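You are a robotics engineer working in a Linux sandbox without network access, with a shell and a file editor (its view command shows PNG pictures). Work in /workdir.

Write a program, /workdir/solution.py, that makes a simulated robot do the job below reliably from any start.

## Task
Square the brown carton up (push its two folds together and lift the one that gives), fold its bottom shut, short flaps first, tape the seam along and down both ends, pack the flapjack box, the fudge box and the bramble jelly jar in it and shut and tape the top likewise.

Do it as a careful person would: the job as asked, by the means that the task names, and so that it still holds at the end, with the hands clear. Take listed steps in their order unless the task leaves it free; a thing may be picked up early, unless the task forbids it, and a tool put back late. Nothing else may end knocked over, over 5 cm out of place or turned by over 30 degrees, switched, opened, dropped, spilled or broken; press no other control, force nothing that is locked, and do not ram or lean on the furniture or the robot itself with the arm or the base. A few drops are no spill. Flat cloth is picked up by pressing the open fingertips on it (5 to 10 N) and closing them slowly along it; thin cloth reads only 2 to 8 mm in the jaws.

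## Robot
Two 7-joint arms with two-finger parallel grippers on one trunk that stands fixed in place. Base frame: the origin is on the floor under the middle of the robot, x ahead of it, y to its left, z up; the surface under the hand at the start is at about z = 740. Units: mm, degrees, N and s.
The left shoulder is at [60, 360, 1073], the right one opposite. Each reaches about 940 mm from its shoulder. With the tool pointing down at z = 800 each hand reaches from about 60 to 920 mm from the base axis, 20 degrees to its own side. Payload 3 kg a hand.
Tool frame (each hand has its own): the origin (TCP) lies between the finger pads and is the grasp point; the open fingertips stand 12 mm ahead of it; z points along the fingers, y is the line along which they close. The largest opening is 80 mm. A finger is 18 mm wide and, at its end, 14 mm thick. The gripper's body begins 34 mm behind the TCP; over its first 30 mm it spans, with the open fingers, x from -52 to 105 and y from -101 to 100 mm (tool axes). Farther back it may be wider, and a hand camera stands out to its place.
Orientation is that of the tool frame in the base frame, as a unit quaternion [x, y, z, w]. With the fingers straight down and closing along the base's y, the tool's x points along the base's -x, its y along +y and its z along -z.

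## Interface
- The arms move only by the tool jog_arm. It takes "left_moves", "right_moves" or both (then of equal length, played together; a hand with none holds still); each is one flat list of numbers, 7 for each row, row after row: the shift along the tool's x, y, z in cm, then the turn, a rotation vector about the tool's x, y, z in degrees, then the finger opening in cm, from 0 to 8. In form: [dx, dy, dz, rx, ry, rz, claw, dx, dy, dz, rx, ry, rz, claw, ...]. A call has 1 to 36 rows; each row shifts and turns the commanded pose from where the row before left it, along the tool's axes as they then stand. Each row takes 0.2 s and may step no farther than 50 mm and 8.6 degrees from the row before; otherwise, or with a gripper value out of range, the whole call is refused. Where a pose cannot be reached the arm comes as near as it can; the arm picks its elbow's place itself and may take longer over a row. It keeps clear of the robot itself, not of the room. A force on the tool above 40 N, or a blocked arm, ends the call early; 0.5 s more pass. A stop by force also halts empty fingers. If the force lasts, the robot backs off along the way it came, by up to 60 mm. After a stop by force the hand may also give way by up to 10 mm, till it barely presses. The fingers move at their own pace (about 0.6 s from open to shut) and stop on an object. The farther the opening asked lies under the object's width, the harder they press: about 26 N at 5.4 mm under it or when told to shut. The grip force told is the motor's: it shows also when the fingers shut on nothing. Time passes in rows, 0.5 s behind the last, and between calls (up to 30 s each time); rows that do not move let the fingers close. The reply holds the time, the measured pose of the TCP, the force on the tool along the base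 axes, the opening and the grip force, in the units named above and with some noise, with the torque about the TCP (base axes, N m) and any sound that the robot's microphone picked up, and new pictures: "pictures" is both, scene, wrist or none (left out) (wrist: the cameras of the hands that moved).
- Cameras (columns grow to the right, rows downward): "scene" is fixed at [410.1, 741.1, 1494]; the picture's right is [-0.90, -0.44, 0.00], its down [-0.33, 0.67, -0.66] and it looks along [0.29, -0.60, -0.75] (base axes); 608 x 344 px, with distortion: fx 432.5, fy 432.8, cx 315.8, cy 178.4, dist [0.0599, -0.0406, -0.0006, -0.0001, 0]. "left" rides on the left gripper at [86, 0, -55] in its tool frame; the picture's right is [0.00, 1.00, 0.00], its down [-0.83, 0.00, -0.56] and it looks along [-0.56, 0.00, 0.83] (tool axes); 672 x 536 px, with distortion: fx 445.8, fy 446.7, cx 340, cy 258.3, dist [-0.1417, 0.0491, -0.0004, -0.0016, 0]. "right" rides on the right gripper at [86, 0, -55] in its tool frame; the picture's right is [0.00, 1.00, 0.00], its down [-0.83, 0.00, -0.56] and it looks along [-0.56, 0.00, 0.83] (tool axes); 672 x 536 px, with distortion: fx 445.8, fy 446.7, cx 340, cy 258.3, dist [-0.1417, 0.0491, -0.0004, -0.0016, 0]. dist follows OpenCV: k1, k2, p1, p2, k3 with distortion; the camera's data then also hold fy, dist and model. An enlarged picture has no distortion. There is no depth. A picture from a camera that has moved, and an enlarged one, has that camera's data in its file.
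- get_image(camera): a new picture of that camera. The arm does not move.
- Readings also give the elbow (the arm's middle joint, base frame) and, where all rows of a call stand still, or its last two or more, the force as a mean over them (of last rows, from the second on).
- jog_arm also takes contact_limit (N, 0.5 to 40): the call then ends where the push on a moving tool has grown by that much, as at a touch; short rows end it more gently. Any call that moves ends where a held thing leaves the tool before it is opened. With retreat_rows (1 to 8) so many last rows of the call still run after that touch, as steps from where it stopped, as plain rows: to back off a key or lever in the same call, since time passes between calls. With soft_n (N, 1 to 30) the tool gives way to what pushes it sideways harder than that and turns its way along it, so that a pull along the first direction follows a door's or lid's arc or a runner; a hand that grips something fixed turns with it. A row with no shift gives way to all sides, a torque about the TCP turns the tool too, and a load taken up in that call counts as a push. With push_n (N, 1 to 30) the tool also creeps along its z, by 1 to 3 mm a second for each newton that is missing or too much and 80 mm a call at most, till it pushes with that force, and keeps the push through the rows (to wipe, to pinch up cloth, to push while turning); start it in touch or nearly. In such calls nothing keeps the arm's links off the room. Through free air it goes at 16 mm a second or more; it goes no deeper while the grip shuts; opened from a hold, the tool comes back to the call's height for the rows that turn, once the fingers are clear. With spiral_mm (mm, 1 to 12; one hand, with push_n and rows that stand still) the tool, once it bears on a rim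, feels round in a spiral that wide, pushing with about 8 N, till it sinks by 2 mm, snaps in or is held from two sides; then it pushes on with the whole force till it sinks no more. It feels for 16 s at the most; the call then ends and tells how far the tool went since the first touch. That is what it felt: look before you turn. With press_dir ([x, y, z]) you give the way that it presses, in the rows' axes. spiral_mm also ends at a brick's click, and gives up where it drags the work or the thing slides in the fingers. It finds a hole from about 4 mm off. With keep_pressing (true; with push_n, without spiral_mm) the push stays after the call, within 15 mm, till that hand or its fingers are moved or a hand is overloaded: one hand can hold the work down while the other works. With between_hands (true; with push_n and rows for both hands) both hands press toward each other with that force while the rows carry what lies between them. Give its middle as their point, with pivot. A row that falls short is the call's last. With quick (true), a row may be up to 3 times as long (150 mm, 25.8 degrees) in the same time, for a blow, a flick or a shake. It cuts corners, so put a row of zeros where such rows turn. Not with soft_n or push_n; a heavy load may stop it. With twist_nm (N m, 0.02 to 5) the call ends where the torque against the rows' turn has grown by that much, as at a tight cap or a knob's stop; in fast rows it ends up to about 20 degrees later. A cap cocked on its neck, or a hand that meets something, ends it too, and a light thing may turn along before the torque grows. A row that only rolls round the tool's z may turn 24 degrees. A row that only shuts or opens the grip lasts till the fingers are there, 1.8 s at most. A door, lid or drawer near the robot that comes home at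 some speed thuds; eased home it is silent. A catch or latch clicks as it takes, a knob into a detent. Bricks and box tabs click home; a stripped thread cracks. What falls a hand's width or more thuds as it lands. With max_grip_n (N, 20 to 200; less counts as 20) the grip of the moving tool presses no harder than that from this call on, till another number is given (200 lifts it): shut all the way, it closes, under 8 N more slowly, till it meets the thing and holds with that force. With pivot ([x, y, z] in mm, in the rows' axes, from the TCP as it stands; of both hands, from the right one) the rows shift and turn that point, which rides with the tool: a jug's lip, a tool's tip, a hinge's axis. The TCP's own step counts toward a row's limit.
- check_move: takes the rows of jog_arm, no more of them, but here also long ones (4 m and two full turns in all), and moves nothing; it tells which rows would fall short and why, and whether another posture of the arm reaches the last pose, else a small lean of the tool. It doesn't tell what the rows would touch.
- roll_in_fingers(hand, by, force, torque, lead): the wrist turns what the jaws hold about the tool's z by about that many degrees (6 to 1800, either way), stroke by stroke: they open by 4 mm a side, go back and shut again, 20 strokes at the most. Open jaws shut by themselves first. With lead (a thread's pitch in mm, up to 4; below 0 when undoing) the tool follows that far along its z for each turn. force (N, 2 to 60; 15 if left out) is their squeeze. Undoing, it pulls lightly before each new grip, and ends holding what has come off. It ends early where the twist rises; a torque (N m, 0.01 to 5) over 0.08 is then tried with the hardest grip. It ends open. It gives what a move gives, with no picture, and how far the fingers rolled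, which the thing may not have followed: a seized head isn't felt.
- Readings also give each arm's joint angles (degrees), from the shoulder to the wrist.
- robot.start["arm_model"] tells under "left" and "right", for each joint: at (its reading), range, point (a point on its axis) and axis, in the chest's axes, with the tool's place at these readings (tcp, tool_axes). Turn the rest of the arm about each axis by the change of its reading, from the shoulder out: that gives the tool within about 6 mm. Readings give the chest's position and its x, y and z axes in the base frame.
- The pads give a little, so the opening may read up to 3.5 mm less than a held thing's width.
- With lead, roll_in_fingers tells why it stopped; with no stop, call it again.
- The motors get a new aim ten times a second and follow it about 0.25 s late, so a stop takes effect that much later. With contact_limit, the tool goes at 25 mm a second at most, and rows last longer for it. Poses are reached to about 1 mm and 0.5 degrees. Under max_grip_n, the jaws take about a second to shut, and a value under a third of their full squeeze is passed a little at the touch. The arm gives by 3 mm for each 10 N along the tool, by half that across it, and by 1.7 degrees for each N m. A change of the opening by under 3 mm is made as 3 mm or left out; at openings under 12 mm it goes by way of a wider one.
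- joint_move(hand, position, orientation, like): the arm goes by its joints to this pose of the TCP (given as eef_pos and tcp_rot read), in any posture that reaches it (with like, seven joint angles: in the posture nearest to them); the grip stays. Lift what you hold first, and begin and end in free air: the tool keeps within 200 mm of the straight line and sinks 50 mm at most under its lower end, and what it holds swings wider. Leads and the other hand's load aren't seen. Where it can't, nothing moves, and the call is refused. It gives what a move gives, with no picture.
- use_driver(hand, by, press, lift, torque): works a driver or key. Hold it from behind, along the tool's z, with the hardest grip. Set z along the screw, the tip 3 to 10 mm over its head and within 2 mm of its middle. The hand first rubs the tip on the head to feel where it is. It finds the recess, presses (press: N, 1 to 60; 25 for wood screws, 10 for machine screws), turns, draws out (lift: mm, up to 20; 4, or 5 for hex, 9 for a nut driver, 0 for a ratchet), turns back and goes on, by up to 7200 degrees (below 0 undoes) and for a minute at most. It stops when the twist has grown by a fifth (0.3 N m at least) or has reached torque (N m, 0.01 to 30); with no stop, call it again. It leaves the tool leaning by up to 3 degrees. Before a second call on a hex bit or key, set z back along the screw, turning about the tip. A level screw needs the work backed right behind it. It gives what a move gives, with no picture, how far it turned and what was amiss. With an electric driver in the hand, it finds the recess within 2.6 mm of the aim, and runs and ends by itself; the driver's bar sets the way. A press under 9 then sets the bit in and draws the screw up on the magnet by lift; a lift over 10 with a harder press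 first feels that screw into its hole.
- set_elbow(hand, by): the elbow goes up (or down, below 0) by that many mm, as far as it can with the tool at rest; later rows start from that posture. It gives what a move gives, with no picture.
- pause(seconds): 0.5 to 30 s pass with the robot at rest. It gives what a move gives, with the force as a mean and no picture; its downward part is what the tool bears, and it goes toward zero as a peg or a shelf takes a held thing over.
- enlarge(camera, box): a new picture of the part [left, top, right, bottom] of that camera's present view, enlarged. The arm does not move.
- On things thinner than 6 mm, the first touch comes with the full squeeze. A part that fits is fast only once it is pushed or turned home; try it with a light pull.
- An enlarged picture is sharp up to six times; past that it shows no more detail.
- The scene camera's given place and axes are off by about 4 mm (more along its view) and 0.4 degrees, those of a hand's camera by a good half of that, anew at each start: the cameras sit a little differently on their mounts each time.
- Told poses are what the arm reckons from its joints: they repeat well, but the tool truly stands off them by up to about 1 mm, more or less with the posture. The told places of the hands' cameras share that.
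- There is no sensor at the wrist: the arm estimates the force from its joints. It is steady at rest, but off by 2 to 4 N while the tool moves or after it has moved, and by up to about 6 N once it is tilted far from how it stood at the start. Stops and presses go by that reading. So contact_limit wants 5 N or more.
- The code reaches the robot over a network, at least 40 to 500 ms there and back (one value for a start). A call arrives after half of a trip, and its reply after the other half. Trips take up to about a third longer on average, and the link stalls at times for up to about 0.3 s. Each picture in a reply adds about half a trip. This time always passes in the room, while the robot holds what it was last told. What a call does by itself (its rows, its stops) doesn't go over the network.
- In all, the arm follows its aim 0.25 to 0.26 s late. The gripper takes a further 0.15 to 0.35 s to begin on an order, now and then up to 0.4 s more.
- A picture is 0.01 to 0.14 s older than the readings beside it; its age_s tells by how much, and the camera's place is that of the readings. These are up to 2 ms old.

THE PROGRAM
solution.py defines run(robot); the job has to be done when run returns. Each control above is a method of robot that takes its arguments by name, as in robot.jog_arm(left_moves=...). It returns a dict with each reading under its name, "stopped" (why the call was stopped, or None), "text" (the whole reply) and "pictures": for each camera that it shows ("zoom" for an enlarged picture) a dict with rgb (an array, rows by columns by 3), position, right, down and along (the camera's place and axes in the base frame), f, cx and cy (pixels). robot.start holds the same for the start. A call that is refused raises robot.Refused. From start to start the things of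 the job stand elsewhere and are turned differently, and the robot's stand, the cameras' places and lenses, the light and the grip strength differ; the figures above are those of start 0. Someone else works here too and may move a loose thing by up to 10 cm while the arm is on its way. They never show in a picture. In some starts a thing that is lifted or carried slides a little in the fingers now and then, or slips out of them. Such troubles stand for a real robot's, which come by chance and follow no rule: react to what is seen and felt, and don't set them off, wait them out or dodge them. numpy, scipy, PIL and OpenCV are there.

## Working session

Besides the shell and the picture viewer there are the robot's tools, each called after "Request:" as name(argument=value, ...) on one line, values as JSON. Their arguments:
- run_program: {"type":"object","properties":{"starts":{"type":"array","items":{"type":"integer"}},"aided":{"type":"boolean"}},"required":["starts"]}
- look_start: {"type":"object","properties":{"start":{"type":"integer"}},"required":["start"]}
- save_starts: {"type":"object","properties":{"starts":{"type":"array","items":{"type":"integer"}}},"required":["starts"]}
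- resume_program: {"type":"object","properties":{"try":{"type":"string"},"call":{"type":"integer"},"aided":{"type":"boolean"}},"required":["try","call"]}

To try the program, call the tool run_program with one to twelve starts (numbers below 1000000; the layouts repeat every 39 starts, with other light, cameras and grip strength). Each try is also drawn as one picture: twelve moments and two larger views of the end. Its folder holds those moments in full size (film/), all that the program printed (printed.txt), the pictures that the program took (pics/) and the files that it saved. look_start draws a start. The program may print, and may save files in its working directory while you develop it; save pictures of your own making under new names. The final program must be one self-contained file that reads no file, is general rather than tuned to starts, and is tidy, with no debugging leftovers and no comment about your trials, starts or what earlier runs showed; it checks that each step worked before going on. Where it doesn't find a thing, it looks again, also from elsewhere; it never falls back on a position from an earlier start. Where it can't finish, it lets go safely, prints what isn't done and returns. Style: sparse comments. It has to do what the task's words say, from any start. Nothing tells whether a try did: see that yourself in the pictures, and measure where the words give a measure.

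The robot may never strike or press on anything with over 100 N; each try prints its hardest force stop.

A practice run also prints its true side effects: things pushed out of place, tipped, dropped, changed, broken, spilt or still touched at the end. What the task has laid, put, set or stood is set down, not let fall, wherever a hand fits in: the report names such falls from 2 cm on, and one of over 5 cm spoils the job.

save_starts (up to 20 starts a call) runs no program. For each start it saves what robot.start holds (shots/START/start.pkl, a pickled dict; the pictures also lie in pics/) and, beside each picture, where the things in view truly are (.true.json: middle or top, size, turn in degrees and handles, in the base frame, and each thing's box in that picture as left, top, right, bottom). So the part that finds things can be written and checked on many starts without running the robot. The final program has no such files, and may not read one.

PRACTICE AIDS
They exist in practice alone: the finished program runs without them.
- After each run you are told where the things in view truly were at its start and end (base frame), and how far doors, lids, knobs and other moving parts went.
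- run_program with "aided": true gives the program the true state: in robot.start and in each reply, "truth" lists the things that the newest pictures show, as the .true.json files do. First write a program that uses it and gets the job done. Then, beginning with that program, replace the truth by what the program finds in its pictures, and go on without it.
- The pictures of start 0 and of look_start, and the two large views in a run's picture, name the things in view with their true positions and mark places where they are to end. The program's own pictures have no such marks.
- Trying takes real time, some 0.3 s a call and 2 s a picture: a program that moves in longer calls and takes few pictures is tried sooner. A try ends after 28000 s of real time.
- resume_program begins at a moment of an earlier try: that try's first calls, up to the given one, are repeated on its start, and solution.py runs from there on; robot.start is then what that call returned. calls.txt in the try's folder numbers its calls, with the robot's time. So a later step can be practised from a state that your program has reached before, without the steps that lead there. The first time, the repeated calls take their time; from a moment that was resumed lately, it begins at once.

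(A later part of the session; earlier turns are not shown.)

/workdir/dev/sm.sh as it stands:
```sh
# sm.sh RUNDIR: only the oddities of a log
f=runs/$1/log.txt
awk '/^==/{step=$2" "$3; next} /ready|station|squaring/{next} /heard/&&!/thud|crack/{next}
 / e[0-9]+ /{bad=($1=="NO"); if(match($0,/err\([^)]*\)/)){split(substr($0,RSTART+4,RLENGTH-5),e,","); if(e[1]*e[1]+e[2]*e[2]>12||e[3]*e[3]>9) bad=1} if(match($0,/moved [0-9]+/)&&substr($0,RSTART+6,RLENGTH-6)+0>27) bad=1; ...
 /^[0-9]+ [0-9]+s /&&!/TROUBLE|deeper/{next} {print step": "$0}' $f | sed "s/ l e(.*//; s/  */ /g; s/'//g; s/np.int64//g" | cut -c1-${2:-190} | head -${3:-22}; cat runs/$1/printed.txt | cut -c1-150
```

```bash
cd /workdir; for n in 87 84 93 116; do echo "=== $n"; sh dev/sm.sh 059_start$n 190 45; done
```

```text
=== 87
0 survey: 12 e1 find flat carton [0.2 0.49 971] err(-0.3,-5.3,-0.0) 
2 make_room: room flapjack box 291
2 make_room: room fudge box 251
2 make_room: room bramble jelly jar 186
8 tape: ! 93 SLID tape gun [(2,0,7), (4,-1,-10)]
8 tape: refused it found no way there; nothing moved
8 tape: roller 29 10
8 tape: astray 31
8 tape: ! 103 SLID tape gun [(-3,0,-11), (-10,1,18)]
8 tape: roller 4 1
8 tape: 113 309s deeper
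8 tape: ! 114 SLID tape gun [(-100,243,-78), (-138,341,-102)]
8 tape: 114 310s TROUBLE a move was stopped in row 1 (right hand): the held thing left the tool
8 tape: NO 118 e23 find tape gun [None] err(97.2,-39.2,28.1) 
8 tape: NO 120 e24 find tape gun [None] err(97.2,-39.2,28.1) 
8 tape: NO 122 e25 find tape gun [None] err(97.2,-39.2,28.1) 
8 tape: 122 326s TROUBLE the tape gun is not to be seen
8 tape: NO 126 e26 find tape gun [None] err(97.2,-39.2,28.1) 
8 tape: NO 128 e27 find tape gun [None] err(97.2,-39.2,28.1) 
8 tape: NO 130 e28 find tape gun [None] err(97.2,-39.2,28.1) 
8 tape: 130 339s TROUBLE the tape gun is not to be seen
8 tape: NO 134 e29 find tape gun [None] err(97.2,-39.2,28.1) 
8 tape: NO 136 e30 find tape gun [None] err(97.2,-39.2,28.1) 
8 tape: NO 138 e31 find tape gun [None] err(97.2,-39.2,28.1) 
8 tape: 138 353s TROUBLE the tape gun is not to be seen
8 tape: end call 142 real 846 s cpu 286
Stopped: the tape gun is not to be seen. Not done: tape the bottom, turn the carton over, pack the flapjack box, pack the fudge box, pack the bramble 
=== 84
0 survey: ! 11 jog_arm stopped in row 9 (right hand): the force on the tool passed its limit at 43 N (the readings are from after the {}
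0 survey: 11 e1 find flat carton [0.2 0.54 1053] err(-4.7,-1.3,0.1) moved 7 
0 survey: 11 e5 find bramble jelly jar [1.1 0.36 37, 1.0 0.28 50] err(4.5,15.0,0.0) (0,0,-12)
2 make_room: room flapjack box 294
2 make_room: room fudge box 259
2 make_room: room bramble jelly jar 368
4 tip_over: astray 26
4 tip_over: astray 26
4 tip_over: astray 26
4 tip_over: astray 19
6 fold_short_flaps: astray 14
8 tape: roller 1 1
11 make_room: room flapjack box 294
11 make_room: room fudge box 259
11 make_room: room bramble jelly jar 368
13 pack: refused it found no way there; nothing moved
13 pack: refused it found no way there; nothing moved
15 pack: 210 e43 find bramble jelly jar [0.9 0.60 29, None] err(0.6,-3.7,0.0) moved 31 (0,0,-12)
15 pack: NO 213 e44 confirm bramble jelly jar 1.7 1.8 0.23 11 26.5 28 err(0.6,-3.7,0.0) 
15 pack: NO 219 e46 confirm bramble jelly jar 2.3 1.7 0.35 17 44.0 26 err(0.9,-3.0,0.0) 
15 pack: ! 235 SLID bramble jelly jar [(3,1,23)]
18 tape: ! 278 swerve right (48,11,-45,111,8,75,-4) (23,32,-18,99,127,80,67) (20,38,-32,76,65,113,30) other (-32,-43,56,148,53,59,-65)
18 tape: ! 278 jog_arm stopped in row 10 (right hand): the arm was blocked; the commanded pose is now the measured one {the right wrist leant on something, up to 11 N: }
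18 tape: 278 634s TROUBLE a move was stopped in row 10 (right hand): the arm was blocked
18 tape: ! 279 jog_arm {the right wrist leant on something, up to 5 N: }
18 tape: ! 280 jog_arm stopped in row 3 (right hand): the arm was blocked; the commanded pose is now the measured one {the right wrist leant on something, up to 18 N: }
18 tape: ! 281 jog_arm {the right wrist leant on something, up to 10 N: }
18 tape: ! 297 swerve right (50,11,-46,110,8,75,-4) (23,32,-19,99,127,80,67) (19,39,-32,77,70,113,33) other (-31,-44,53,147,51,62,-64)
18 tape: ! 297 jog_arm stopped in row 11 (right hand): the arm was blocked; the commanded pose is now the measured one {the right wrist leant on something, up to 41 N: }
18 tape: 297 668s TROUBLE a move was stopped in row 11 (right hand): the arm was blocked
18 tape: ! 298 jog_arm {the right wrist leant on something, up to 11 N: }
18 tape: ! 299 jog_arm stopped in row 2 (right hand): the arm was blocked; the commanded pose is now the measured one {the right wrist leant on something, up to 17 N: }
18 tape: ! 300 jog_arm {the right wrist leant on something, up to 6 N: }
18 tape: ! 316 swerve right (49,11,-46,110,8,75,-4) (23,32,-19,99,127,80,67) (20,39,-32,75,66,114,31) other (-30,-46,50,146,49,64,-64)
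18 tape: ! 316 jog_arm stopped in row 11 (right hand): the arm was blocked; the commanded pose is now the measured one {the right wrist leant on something, up to 16 N: }
18 tape: 316 703s TROUBLE a move was stopped in row 11 (right hand): the arm was blocked
18 tape: ! 318 jog_arm stopped in row 2 (right hand): the arm was blocked (hand on something outside); the commanded pose is now the {the right wrist leant on something, up to 80 N: }
18 tape: ! 319 jog_arm {the right wrist leant on something, up to 9 N: }
18 tape: astray 16
18 tape: end call 326 real 1355 s cpu 228
Stopped: a move was stopped in row 11 (right hand): the arm was blocked. Not done: tape the top.
=== 93
2 make_room: room flapjack box 193
2 make_room: room fudge box 95
2 make_room: room bramble jelly jar 297
7 fold_long_flaps: astray 14
8 tape: astray 12
8 tape: roller 3 1
8 tape: refused it found no way there; nothing moved
8 tape: astray 15
9 tip_over: astray 12
11 make_room: room flapjack box 193
11 make_room: room fudge box 95
11 make_room: room bramble jelly jar 297
12 spread_long_flaps: 162 e33 find carton [0.4 0.45 326] err(-2.9,-2.5,-0.7) (0,-62,2,-59,2)
13 pack: refused it found no way there; nothing moved
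13 pack: refused it found no way there; nothing moved
13 pack: refused it found no way there; nothing moved
13 pack: 180 e37 confirm carton 1.1 0.4 0.66 295 1.4 295 err(-2.9,-2.5,-0.7) 
13 pack: ! 183 jog_arm {the left forearm leant on something, up to 5 N: }
14 pack: 199 e41 confirm carton 0.9 0.4 0.64 295 1.3 299 err(-2.8,-2.5,0.3) 
15 pack: 218 e45 confirm carton 2.1 0.7 0.62 250 2.1 253 err(-2.8,-2.5,0.3) 
15 pack: ! 221 SLID bramble jelly jar [(0,0,9)]
16 fold_short_flaps: ! 230 swerve left (40,-6,-7,152,40,29,84) (38,17,-6,134,51,27,72) (13,8,18,140,38,29,84) other (72,42,-51,101,65,52,84)
16 fold_short_flaps: ! 230 jog_arm stopped in row 12 (right hand): the force on the tool passed its limit at 48 N (the readings are from after th {}
16 fold_short_flaps: 230 589s TROUBLE a move was stopped in row 12 (right hand): the force on the tool passed its limit at 48 N (the readings are from after the stop)
16 fold_short_flaps: NO 236 e48 confirm carton 5.0 2.2 0.14 40 84.9 40 err(-47.5,27.0,-13.7) 
16 fold_short_flaps: NO 240 e49 find carton [None] err(-64.8,200.0,14.3) (0,-62,2,-59,2)
16 fold_short_flaps: refused it found no way there; nothing moved
16 fold_short_flaps: refused it found no way there; nothing moved
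16 fold_short_flaps: NO 248 e50 find carton [None] err(-38.4,233.0,-20.7) (0,-62,2,-59,2)
16 fold_short_flaps: NO 252 e51 find carton [None] err(34.1,258.5,-20.7) (0,-62,2,-59,2)
16 fold_short_flaps: 252 628s TROUBLE the carton is not to be seen
16 fold_short_flaps: NO 258 e52 confirm carton 2.8 2.6 0.10 29 315.3 52 err(34.1,258.5,-20.7) 
16 fold_short_flaps: NO 262 e53 find carton [None] err(34.1,258.5,-20.7) (0,-62,2,-59,2)
16 fold_short_flaps: 266 e54 find carton [0.9 0.54 524] err(-3.9,0.6,0.1) moved 281 (-1,-56,2,-56,2)
16 fold_short_flaps: 272 e55 confirm carton 4.4 1.0 0.47 137 70.6 85 err(-3.9,0.6,0.1) 
16 fold_short_flaps: ! 274 jog_arm stopped in row 11 (left hand): the force on the tool passed its limit at 40 N (the readings are from after the {}
16 fold_short_flaps: 274 690s TROUBLE a move was stopped in row 11 (left hand): the force on the tool passed its limit at 40 N (the readings are from after the stop)
16 fold_short_flaps: ! 275 jog_arm {left hand out of reach, approached as far as the arm can: row 2 (row 2: the arm would meet the other arm; short by 4.0 mm and 0.0 degrees)}
16 fold_short_flaps: astray 17
16 fold_short_flaps: end call 278 real 1364 s cpu 193
Stopped: a move was stopped in row 11 (left hand): the force on the tool passed its limit at 40 N (the readings are from after the stop). Not done: fo
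=== 116
0 survey: astray 15
2 make_room: room flapjack box 133
2 make_room: room fudge box 7
2 make_room: room bramble jelly jar 94
3 square_up: astray 12
3 square_up: astray 12
3 square_up: astray 13
7 fold_long_flaps: astray 13
8 tape: astray 33
8 tape: ! 141 SLID tape gun [(1,1,12), (2,0,-20)]
8 tape: refused it found no way there; nothing moved
8 tape: roller 25 4
8 tape: ! 150 SLID tape gun [(-3,0,-13), (-3,1,22)]
8 tape: roller 1 1
8 tape: 160 429s deeper
8 tape: 168 456s deeper
8 tape: ! 169 SLID tape gun [(-2,-3,0), (-1,4,0)]
8 tape: 169 457s deeper
8 tape: 170 458s deeper
8 tape: 173 463s deeper
8 tape: ! 177 SLID tape gun [(-1,2,0), (-2,-4,1)]
8 tape: ! 178 other posture right (-72,-71,27,119,78,115,-8) (-12,-49,16,124,41,73,12)
8 tape: ! 179 SLID tape gun [(5,0,22), (0,-1,-33)]
8 tape: astray 22
8 tape: ! 180 SLID tape gun [(-6,0,-15), (0,0,28)]
8 tape: ! 181 SLID tape gun [(0,0,-5), (-2,0,5)]
8 tape: 188 491s TROUBLE the tape does not lie along the seam and down both ends
8 tape: ! 200 SLID tape gun [(1,0,7), (0,0,-13)]
8 tape: ! 203 SLID tape gun [(0,1,1), (-1,0,-4)]
8 tape: roller 25 7
8 tape: ! 207 SLID tape gun [(-2,0,-13), (-2,0,24)]
8 tape: roller 0 1
8 tape: 217 552s deeper
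8 tape: 225 579s deeper
8 tape: 226 580s deeper
8 tape: 227 580s deeper
8 tape: ! 228 SLID tape gun [(-2,-4,-1), (-2,4,0)]
8 tape: 230 585s deeper
8 tape: ! 234 SLID tape gun [(0,4,0), (-1,-4,0)]
8 tape: ! 235 SLID tape gun [(0,0,14), (1,-1,-18)]
8 tape: astray 23
8 tape: ! 236 SLID tape gun [(-2,0,-8), (-1,0,12)]
8 tape: ! 237 SLID tape gun [(1,0,-5), (-2,0,7)]
8 tape: 244 610s TROUBLE the tape does not lie along the seam and down both ends
8 tape: ! 256 SLID tape gun [(0,0,6), (0,0,-11)]
Stopped: the tape does not lie along the seam and down both ends. Not done: tape the bottom, turn the carton over, pack the flapjack box, pack the fud
```

```bash
cd /workdir; cat src/10_geom.py src/20_arm.py src/30_bot.py
```

```text
"""Square a carton up, shut and tape its bottom, pack three goods, shut and tape its top."""
import collections
import contextlib
import copy
import itertools
from functools import lru_cache, partial

import cv2
import numpy as np
from scipy.optimize import least_squares
from scipy.spatial.transform import Rotation

X, Y, Z = np.eye(3)
ORIGIN = np.eye(4)
HANDS = ('left', 'right')
SIDE = {'left': 1, 'right': -1}
OTHER = {'left': 'right', 'right': 'left'}
inv = np.linalg.inv


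class Trouble(Exception):
    pass


class Dropped(Trouble):
    pass


class NoWay(Trouble):
    pass


class Stopped(Trouble):
    pass


# Geometry. A pose is a 4 x 4 matrix; lengths are in mm, angles in degrees.

def vec(*a):
    return np.array(a, float)


def sin(a):
    return np.sin(np.radians(a))


def cos(a):
    return np.cos(np.radians(a))


def unit(v):
    return np.asarray(v, float) / np.linalg.norm(v)


def wrap(a, period=360):
    return (a + period / 2) % period - period / 2


def pose(p=(0, 0, 0), R=np.eye(3)):
    T = ORIGIN.copy()
    T[:3, :3], T[:3, 3] = R, p
    return T


def shift(*p):
    return pose(np.hstack(p))


def turn(axis, angle):
    return pose(R=cv2.Rodrigues(axis * np.radians(angle))[0])


def facing(z, x):
    z = unit(z)
    x = unit(x - z * (z @ x))
    return pose(R=np.column_stack([x, np.cross(z, x), z]))


def planar(x, y, yaw, z=0):
    return shift(x, y, z) @ turn(Z, yaw)


def yaw_of(T):
    return np.degrees(np.arctan2(T[1, 0], T[0, 0]))


def apply(T, P):
    return np.asarray(P, float) @ T[:3, :3].T + T[:3, 3]


def rotvec(A, B):
    return cv2.Rodrigues(A[:3, :3].T @ B[:3, :3])[0].ravel()


def blend(A, B, t):
    return pose(A[:3, 3] + t * (B[:3, 3] - A[:3, 3]), A[:3, :3] @ cv2.Rodrigues(t * rotvec(A, B))[0])


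def raised(T, z):
    T = T.copy()
    T[2, 3] = z
    return T


def corners(lo, hi):
    return np.array(list(itertools.product(*zip(lo, hi))), float)


def dense(paths, step, swing):
    """Cuts paths of equal length into steps together; also gives each step's leg."""
    out, legs = {h: [p[0]] for h, p in paths.items()}, [0]
    for k in range(1, len(next(iter(paths.values())))):
        n = max(max(np.linalg.norm(p[k][:3, 3] - p[k - 1][:3, 3]) / step,
                    np.degrees(np.linalg.norm(rotvec(p[k - 1], p[k]))) / swing) for p in paths.values())
        n = max(1, int(np.ceil(n)))
        legs += [k] * n
        for h, p in paths.items():
            out[h] += [blend(p[k - 1], p[k], i / n) for i in range(1, n + 1)]
    return out, legs


class Box:
    def __init__(self, T, lo, hi):
        self.pose, self.lo, self.hi = T, vec(*lo), vec(*hi)

    def moved(self, T):
        solid = copy.copy(self)
        solid.pose = T @ self.pose
        return solid

    def wire(self):
        """84 points along the edges."""
        P = apply(self.pose, corners(self.lo, self.hi))
        return np.linspace(P[[0, 0, 0, 3, 3, 3, 5, 5, 5, 6, 6, 6]], P[[1, 2, 4, 1, 2, 7, 1, 4, 7, 2, 4, 7]], 7).reshape(-1, 3)

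    def beyond(self, P):
        return np.maximum(self.lo[:, None] - P, P - self.hi[:, None])

    def distance(self, P):
        back = self.pose[:3, :3].T
        d = self.beyond(back @ P.reshape(-1, 3).T - back @ self.pose[:3, 3:])
        return (np.sqrt((np.maximum(d, 0) ** 2).sum(0)) + np.minimum(d.max(0), 0)).reshape(P.shape[:-1])

    def points(self, step):
        ticks = [np.linspace(a, b, int((b - a) / step) + 2) for a, b in zip(self.lo, self.hi)]
        P = apply(self.pose, np.stack(np.meshgrid(*ticks), -1).reshape(-1, 3))
        return P[np.abs(self.distance(P)) < step / 4]


class Can(Box):
    def __init__(self, T, radius, bottom, top):
        super().__init__(T, (-radius, -radius, bottom), (radius, radius, top))

    def wire(self):
        a, r = np.arange(84) * 360 / 42, self.hi[0]
        return apply(self.pose, np.c_[r * cos(a), r * sin(a), np.repeat([self.lo[2], self.hi[2]], 42)])

    def beyond(self, P):
        return np.stack([np.hypot(P[0], P[1]) - self.hi[0], super().beyond(P)[2]])


def margin(points, path, solids):
    """How near the points come to the solids while they ride along the path."""
    P = np.array([apply(T, points) for T in dense({0: path}, 20, 12)[0][0]])
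    middles, least = P.mean(1), np.inf
    radius = np.linalg.norm(P[0] - middles[0], axis=1).max()
    for solid in sorted(solids, key=lambda s: s.distance(middles).min()):
        least = solid.distance(P[solid.distance(middles) - radius < least]).min(initial=least)
    return least


def apart(A, B, lever=2.5):
    return np.linalg.norm(A[:2, 3] - B[:2, 3]) + lever * abs(wrap(yaw_of(A) - yaw_of(B)))

# The arms: kinematics, and the choice of a posture that keeps the links off the room.

LINKS = np.array([turn(X, twist) @ shift(a, 0, d) for a, d, twist in (
    (0, 0, 0), (0, 0, -90), (0, 316, 90), (82.5, 0, 90), (-82.5, 384, -90), (0, 0, 90), (88, 0, 90))])
SIGNS = {'left': vec(-1, 1, -1, -1, -1, -1, -1), 'right': vec(1, 1, 1, -1, 1, -1, 1)}
ZERO = vec(0, 0, 0, 0, 0, 180, 0)
LOWEST, HIGHEST = vec(-164, -99, -164, 6, -164, -33, -209), vec(164, 99, 164, 174, 164, 179, 119)
FLANGE = 207
# Balls round the links: link, centre, radius.
BALLS = np.array([
    (0, 0, 0, -190, 62), (0, 0, 0, -110, 62), (1, 0, 0, -60, 62), (1, 0, 0, 60, 62), (1, 0, -60, 40, 58),
    (1, 0, -120, 0, 62), (1, 0, -170, 0, 62), (2, 0, 0, -100, 62), (2, 0, 0, -55, 57), (2, 82, 60, 0, 56),
    (2, 82, 20, 0, 56), (3, 0, 0, 20, 56), (3, 0, 0, 60, 56), (3, -82, 95, 0, 58), (3, -82, 55, 0, 56),
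    (4, 0, 0, -220, 56), (4, 0, 50, -180, 46), (4, 0, 80, -130, 36), (4, 0, 85, -70, 40), (4, 0, 82, 0, 52),
    (4, 0, 30, 0, 52), (5, 0, 0, 9, 52), (5, 88, 35, 0, 48), (5, 88, -15, 0, 48), (5, 45, 0, 0, 50)], float)
UPPER_BALLS, ELBOW_BALLS = slice(0, 9), slice(7, 16)
# Balls in the tool frame.
HAND_BALLS = [(0, 0, -130, 48), (0, 0, -165, 46), (0, -62, -128, 26), (0, 90, -115, 15), (88, 0, -64, 20), (-41, 0, -62, 18)]
HAND_BALLS += [(0, y, z, 21) for y in range(-80, 81, 40) for z in (-54, -88)]
FINGER_BALLS = [(0, y, -3, 15) for y in (-45, 0, 45)]
SEEDS = np.array([(a, b, c, 100, e, 70, -45) for a in (-70, -35, 0, 35, 70, 100) for b in (-25, 25, 60)
                  for c in range(-90, 91, 30) for e in (0, 80, -80)], float)
DETOURS = np.random.default_rng(0).normal(size=(50, 7)) * np.linspace(0, 1, 50)[:, None] * [40, 40, 40, 40, 30, 30, 0]
# An arm from moment to moment: its balls, points along its forearm, and the room round its elbow.
Sweep = collections.namedtuple('Sweep', 'balls forearm room')


class Arm:
    def __init__(self, hand, shoulder):
        self.sign, self.shoulder = SIGNS[hand], shoulder
        self.column = Can(shift(shoulder), 140, -330, 130)
        self.carry([])

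    def carry(self, load):
        balls = np.vstack([BALLS] + [(6, -x, -y, z + FLANGE, r) for x, y, z, r in HAND_BALLS + load + FINGER_BALLS])
        self.centres = np.column_stack([np.kron(np.arange(7) == link, (x, y, z, 1)) for link, x, y, z, _ in balls])
        self.radii = balls[:, 4]

    def frames(self, Q):
        Q = np.radians(np.atleast_2d(Q) * self.sign + ZERO)
        T = np.tile(LINKS, (len(Q), 1, 1, 1))
        c, s, x, y = np.cos(Q)[..., None], np.sin(Q)[..., None], LINKS[..., 0], LINKS[..., 1]
        T[..., 0], T[..., 1] = c * x + s * y, c * y - s * x
        T[:, 0, :3, 3] += self.shoulder
        for j in range(1, 7):
            T[:, j] = T[:, j - 1] @ T[:, j]
        return T

    def tool(self, q):
        return self.frames(q)[0, 6] @ shift(0, 0, FLANGE) @ turn(Z, 180)

    def twists(self, T, tcp):
        axes = T[:, :, :3, 2] * self.sign[:, None]
        return np.concatenate([np.cross(axes, tcp[:, None] - T[:, :, :3, 3]) / 1000, axes], 2)

    def swivelled(self, q, angles):
        """The postures beside q that have the same tool pose."""
        return q + np.outer(angles, np.linalg.svd(self.twists(self.frames(q), self.tool(q)[None, :3, 3])[0])[0][:, -1])

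    def solve(self, Q, goal, rounds=3):
        """Least joint motion from each posture to the goal, as the robot does it in a jog."""
        Q = np.array(np.atleast_2d(Q), float)
        for k in range(rounds + 1):
            T = self.frames(Q)
            tcp = T[:, 6, :3, 3] + FLANGE * T[:, 6, :3, 2]
            R = T[:, 6, :3, :3] * [-1, -1, 1]
            e = np.c_[(goal[:3, 3] - tcp) / 1000, Rotation.from_matrix(goal[:3, :3] @ R.transpose(0, 2, 1)).as_rotvec()]
            if k == rounds:
                return Q, 1000 * np.linalg.norm(e[:, :3], axis=1) + np.degrees(np.linalg.norm(e[:, 3:], axis=1))
            Jt = self.twists(T, tcp)
            d = (Jt @ np.linalg.solve(Jt.transpose(0, 2, 1) @ Jt + 2e-5 * np.eye(6), e[..., None]))[..., 0]
            Q += np.degrees(d * np.minimum(1, .35 / (np.abs(d).max(1, keepdims=True) + 1e-9)))

    def balls(self, Q):
        P = (self.frames(Q).transpose(0, 2, 1, 3).reshape(-1, 4, 28) @ self.centres).transpose(0, 2, 1)
        return P * np.c_[np.ones((len(self.radii), 3)), self.radii]

    def sweep(self, Q, boxes):
        T, P = self.frames(Q), self.balls(Q)
        elbow = P[:, ELBOW_BALLS]
        room = np.min([np.full(elbow.shape[:2], 900)] + [b.distance(elbow[..., :3].copy()) - elbow[..., 3] for b in boxes], (0, 2))
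        return Sweep(P, np.linspace(T[:, 3, :3, 3], T[:, 4, :3, 3], 7, axis=1), room)

    def postures(self, goal):
        Q, miss = self.solve(SEEDS, goal, 14)
        middle = (LOWEST + HIGHEST) / 2
        Q = wrap(Q - middle) + middle
        Q = Q[(miss < .5) & (slack(Q) > .1)]
        return Q[np.unique(np.round(Q / 12), axis=0, return_index=True)[1]]

    def rooms(self, Q, boxes, count=None):
        """How far each of the first `count` balls keeps off the boxes, and the hand with its load off the upper arm."""
        P = self.balls(Q)
        centres = P[:, :count, :3].copy()
        return np.c_[np.min([b.distance(centres) for b in boxes], 0) - P[:, :count, 3], gap_between(P[:, UPPER_BALLS], P[:, len(BALLS):], None)]

    def follow(self, Q, path, boxes, count=len(BALLS)):
        """How well the path goes from each posture (1 is at ease, under 0 fails), and the joints at its corners."""
        worst, track = np.ones(len(Q)), [Q]
        poses, legs = dense({0: path}, 60, 12)
        for T, leg in zip(poses[0], legs):
            Q, alive = Q.copy(), worst > 0
            if alive.any():
                after, miss = self.solve(Q[alive], T)
                worst[alive] = np.min([worst[alive], self.rooms(after, boxes, count).min(1) / 30, slack(after), (after[:, 3] - 22) / 15,
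                                       (45 - np.abs(after - Q[alive]).max(1)) / 15, np.where(miss > 1, -miss, 1)], 0)
                Q[alive] = after
            track[leg:] = [Q]
        return worst, np.stack(track, 1)

    def route(self, start, end, boxes):
        """A swing from posture to posture, straight or by way of a third: its score, stops and course."""
        vias = (start + end) / 2 + DETOURS
        heights = self.balls(np.vstack([start, end, vias]))[:, len(BALLS):, 2].min(1)
        # What is too near to something at the start has only to get away from it.
        grace = np.outer(np.interp(range(12), [0, 5], [1, 0]), np.maximum(0, 10 - self.rooms(start, boxes)))
        for vias in (vias[:1], vias[(slack(vias) > .2) & (heights[2:] > min(*heights[:2], 900))]):
            if len(vias):
                course = np.concatenate([np.linspace(start, vias, 7, axis=1)[:, 1:], np.linspace(vias, end, 7, axis=1)[:, 1:]], 1)
                score = np.minimum(1, (self.rooms(course.reshape(-1, 7), boxes).reshape(-1, *grace.shape) + grace).min((1, 2)) / 20)
                k = np.argmax(score - np.linalg.norm(vias - (start + end) / 2, axis=1) / 400)
                found = score[k], [end] if len(vias) == 1 else [vias[k], end], np.vstack([start, course[k]])
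                if score[k] > .6:
                    break
        return found

    def courses(self, path, boxes):
        """The scores and joints of the postures in which the path goes, the best first."""
        score, track = self.follow(self.postures(path[0]), path, boxes)
        return [(score[i], track[i]) for i in np.argsort(-score) if score[i] > 0]


def hand_parts(opening):
    parts = [Box(ORIGIN, (-20, -101, -75), (20, 101, -34)), Box(ORIGIN, (-34, -101, -128), (34, 101, -75)),
             Box(ORIGIN, (-52, -16, -80), (-20, 16, -45)), Box(shift(88, 0, -64) @ turn(Y, -34), (-16, -14, -12), (16, 14, 9))]
    for T in (shift(0, opening / 2, 0), turn(Z, 180) @ shift(0, opening / 2, 0)):
        parts += [Box(T, (-9, 0, -6), (9, 14, 12)), Box(T, (-10, 0, -14), (10, 20, -6)), Box(T, (-11, 0, -34), (11, 26, -14))]
    return parts


@lru_cache
def hand_points(opening):
    return np.vstack([part.points(12) for part in hand_parts(opening)])


HAND_BODY = hand_points(0)[hand_points(0)[:, 2] < -33]


def gap_between(A, B, last=-len(FINGER_BALLS)):
    """Least distance of two arms' balls, the fingers left out, moment by moment."""
    A, B = A[..., :last, None, :], B[..., None, :last, :]
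    return (np.sqrt(sum((A[..., k] - B[..., k]) ** 2 for k in range(3))) - A[..., 3] - B[..., 3]).min((-1, -2))


def harmony(a, b, count=None):
    """How well two sweeps go together. The robot swerves the elbows when the forearms near each other, which takes room."""
    a, b = (Sweep(*[values[:count] for values in sweep]) for sweep in (a, b))
    apart = np.linalg.norm(a.forearm[:, :, None] - b.forearm[:, None], axis=-1).min((1, 2))
    calm = np.interp(apart, [150, 225, 245, 265], [.01, .04, .15, 1]) + np.interp(np.minimum(a.room, b.room), [0, 120, 260], [0, .05, .5])
    return min(gap_between(a.balls, b.balls).min() / 35, calm.min())


def slack(Q):
    return (np.minimum(Q - LOWEST, HIGHEST - Q) / [20, 20, 20, 8, 20, 20, 20]).min(-1)


# How an arm gets to a path: by a jog, or by swings to postures; with its balls while coming and its sweep along the path.
Way = collections.namedtuple('Way', 'score cost swings coming along')


def worth(score):
    return np.log(score) / 2


class Bot:
    """The robot's controls in terms of poses in the base frame."""

    def __init__(self, robot):
        self.robot, self.now = robot, robot.start
        self.arm = {h: Arm(h, vec(60, 360 * SIDE[h], 1073)) for h in HANDS}
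        self.aim = {h: self.measured(h) for h in HANDS}
        self.opening = {h: self.width(h) for h in HANDS}
        self.load = {h: [] for h in HANDS}

    def call(self, name, **args):
        reply = getattr(self.robot, name)(**args)
        if 'left_eef_pos' in reply:
            self.now = reply
        return reply

    def measured(self, h):
        return pose(self.now[h + '_eef_pos'], Rotation.from_quat(self.now[h + '_tcp_rot']).as_matrix())

    def width(self, h):
        return self.now[h + '_gripper_width']

    def joints(self, h):
        return vec(*self.now[h + '_joint angles'])

    def wait(self, seconds):
        self.call('pause', seconds=float(seconds))

    def holds(self, h, solids=(), balls=()):
        """From now on these solids (base frame) and balls (tool frame) ride with the hand."""
        self.load[h] = [solid.moved(inv(self.aim[h])) for solid in solids]
        self.arm[h].carry(list(balls))

    def move(self, paths, grip=None, step=45, swing=8, leeway=0, **options):
        """Plays the paths together; the hands may fall short of them by `leeway`."""
        self.opening.update(grip or {})
        count = max(len(p) for p in paths.values())
        paths = {h: [self.aim[h]] + list(p) + [p[-1]] * (count - len(p)) for h, p in paths.items()}
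        poses, legs = dense(paths, step, swing)
        for first in range(0, len(legs) - 1, 36):
            last = min(first + 36, len(legs) - 1)
            rows = {h + '_moves': [float(v) for A, B in zip(p[first:last], p[first + 1:last + 1])
                                   for v in (*apply(inv(A), B[:3, 3]) / 10, *np.degrees(rotvec(A, B)),
                                             min(8, self.opening[h] / 10))] for h, p in poses.items()}
            reply = self.call('jog_arm', **rows, **options)
            short = any('out of reach' in key for key in reply)
            for h, p in poses.items():
                self.aim[h] = self.measured(h) if reply['stopped'] or short else p[last]
            self.check(reply)
            if short and any(np.linalg.norm((self.aim[h] - p[last])[:3, 3]) > leeway for h, p in poses.items()):
                raise Stopped('a hand did not reach its place')

    def go(self, h, *path, grip=None, **options):
        self.move({h: path}, None if grip is None else {h: grip}, **options)

    def ways(self, h, path, boxes, lasting):
        arm, here, found, starts = self.arm[h], self.joints(h), [], []
        if path is None:
            return [Way(1, 0, [], arm.balls([here, here]), arm.sweep(here, []))]
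        first, coming = arm.follow(here[None], [blend(self.aim[h], path[0], t) for t in np.linspace(0, 1, 10)], boxes, None)
        if first[0] > 0:
            score, track = arm.follow(coming[:, -1], path, lasting)
            found.append(Way(min(score[0], 2 * first[0]), 0, [], arm.balls(coming[0]), arm.sweep(track[0], lasting)))
            starts.append(track[0, 0])
        # With the second joint near zero a swing may end in another posture than the one asked for.
        courses = [(score, .1 + np.linalg.norm(track[0] - here) / 1400 + max(0, .3 - abs(track[0, 1]) / 40), track)
                   for score, track in arm.courses(path, lasting)]
        for score, cost, track in sorted(courses, key=lambda c: 2 * c[1] - worth(c[0]))[::1 + len(courses) // 10]:
            clear, stops, course = arm.route(here, track[0], boxes)
            found.append(Way(min(score, clear), cost * len(stops), stops, arm.balls(course), arm.sweep(track, lasting)))
            starts.append(track[0])
        # A way counts for less if it fails from a slightly different posture.
        beside = arm.follow(np.vstack([arm.swivelled(q, (-10, 10)) for q in starts]), path, lasting)[0] if starts else []
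        return [w._replace(score=w.score / (1 + 2 * (other <= 0))) for w, other in zip(found, np.reshape(beside, (-1, 2)).min(1)) if w.score > 0]

    def ease(self, plan, grip, furniture, near):
        """How well a plan would go once the arms were at its start."""
        free, options = self.freedom(plan, grip, furniture, near), []
        for h, path in plan.items():
            other = [] if OTHER[h] in plan else [self.arm[OTHER[h]].column]
            courses = self.arm[h].courses(path, furniture + near + other) if free > 0 else []
            if not courses:
                return 0
            options.append([(score, self.arm[h].sweep(track, furniture)) for score, track in courses[::1 + len(courses) // 10]])
        if len(plan) == 1:
            return min(free, options[0][0][0])
        n, best = min(len(path) for path in plan.values()), 0
        for (a, A), (b, B) in itertools.product(*options):
            if min(a, b) > best:
                best = max(best, min(a, b, harmony(A, B, n)))
        return min(free, best)

    def choose(self, plan, boxes, lasting):
        """The score of a plan (a path for one hand or both), and the hands' ways to it in the order in which they go."""
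        best = -np.inf, 0, None
        for a, b in itertools.product(*[self.ways(h, plan.get(h), boxes, lasting) for h in HANDS]):
            if worth(min(a.score, b.score)) - a.cost - b.cost > best[0]:
                n = min(len(a.along.room), len(b.along.room)) if len(plan) == 2 else None
                coming = [min(gap_between(p.coming[1:], q.coming[0]).min(), gap_between(p.coming[-1], q.coming[1:]).min())
                          for p, q in ((a, b), (b, a))]
                score = min(a.score, b.score, harmony(a.along, b.along, n), (max(coming) - 12) / 35)
                if score > 0 and worth(score) - a.cost - b.cost > best[0]:
                    best = worth(score) - a.cost - b.cost, score, list(zip(HANDS, (a, b)))[::1 if coming[0] >= coming[1] else -1]
        return best[1:]

    def ready(self, plans, grip, furniture, near, touched=(), moved=(), least=0, tries=3):
        """Takes the first plan that goes easily, else the best, and brings the hands to its start. Gives its number.
        On the plan itself the hands may come to what is `touched`, and what is `moved` is out of the way."""
        tried, lasting = [], [*furniture, *near, *touched]
        for plan in plans:
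            free = self.freedom(plan, grip, furniture, near)
            score, order = self.choose(plan, [*lasting, *moved], lasting) if free > 0 else (0, None)
            tried.append((min(score, free), order))
            if tried[-1][0] > .55:
                break
        k = int(np.argmax([score for score, _ in tried]))
        (score, order), plan = tried[k], plans[k]
        self.note('ready', k, [round(float(t[0]), 2) for t in tried], order and [(h[0], *[ii(q) for q in w.swings]) for h, w in order if h in plan])
        if score <= least:
            raise NoWay('the arms have no way to their next move')
        for h, way in order:
            if h in plan:
                self.opening[h] = grip.get(h, self.opening[h])
                for joints in way.swings:
                    self.swing_to(h, plan[h][0] if joints is way.swings[-1] else self.arm[h].tool(joints), joints)
                if not way.swings:
                    self.go(h, plan[h][0], leeway=15)
                astray = np.abs(self.arm[h].balls(self.joints(h))[0] - way.coming[-1]).max()
                self.note('astray %d' % astray) if astray > 12 else None
                if astray > 25 and tries > 1:
                    self.ready([plan], grip, furniture, near, touched, moved, least, tries - 1)
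                    break
        return k

    def freedom(self, plan, grip, furniture, near):
        """How well the hands keep off the near things, and their bodies off the furniture."""
        return min(min(margin(hand_points(grip.get(h, self.opening[h])), path, near), margin(HAND_BODY, path, furniture)) / 8
                   for h, path in plan.items())

    def swing_to(self, h, T, joints, splits=2):
        """A swing that the robot refuses is made in halves."""
        try:
            reply = self.call('joint_move', hand=h, position=T[:3, 3].tolist(), like=joints.tolist(),
                              orientation=Rotation.from_matrix(T[:3, :3]).as_quat().tolist())
        except self.robot.Refused as refusal:
            self.note('refused', str(refusal)[:300])
            if not splits:
                raise NoWay('the %s arm found no way to its next move' % h) from None
            halfway = (self.joints(h) + joints) / 2
            self.swing_to(h, self.arm[h].tool(halfway), halfway, splits - 1)
            return self.swing_to(h, T, joints, splits - 1)
        self.aim[h] = self.measured(h) if reply['stopped'] else T
        self.check(reply)

    def check(self, reply):
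        if reply['stopped']:
            raise (Dropped if 'left the tool' in reply['stopped'] else Stopped)('a move was ' + reply['stopped'].split(';')[0])
```

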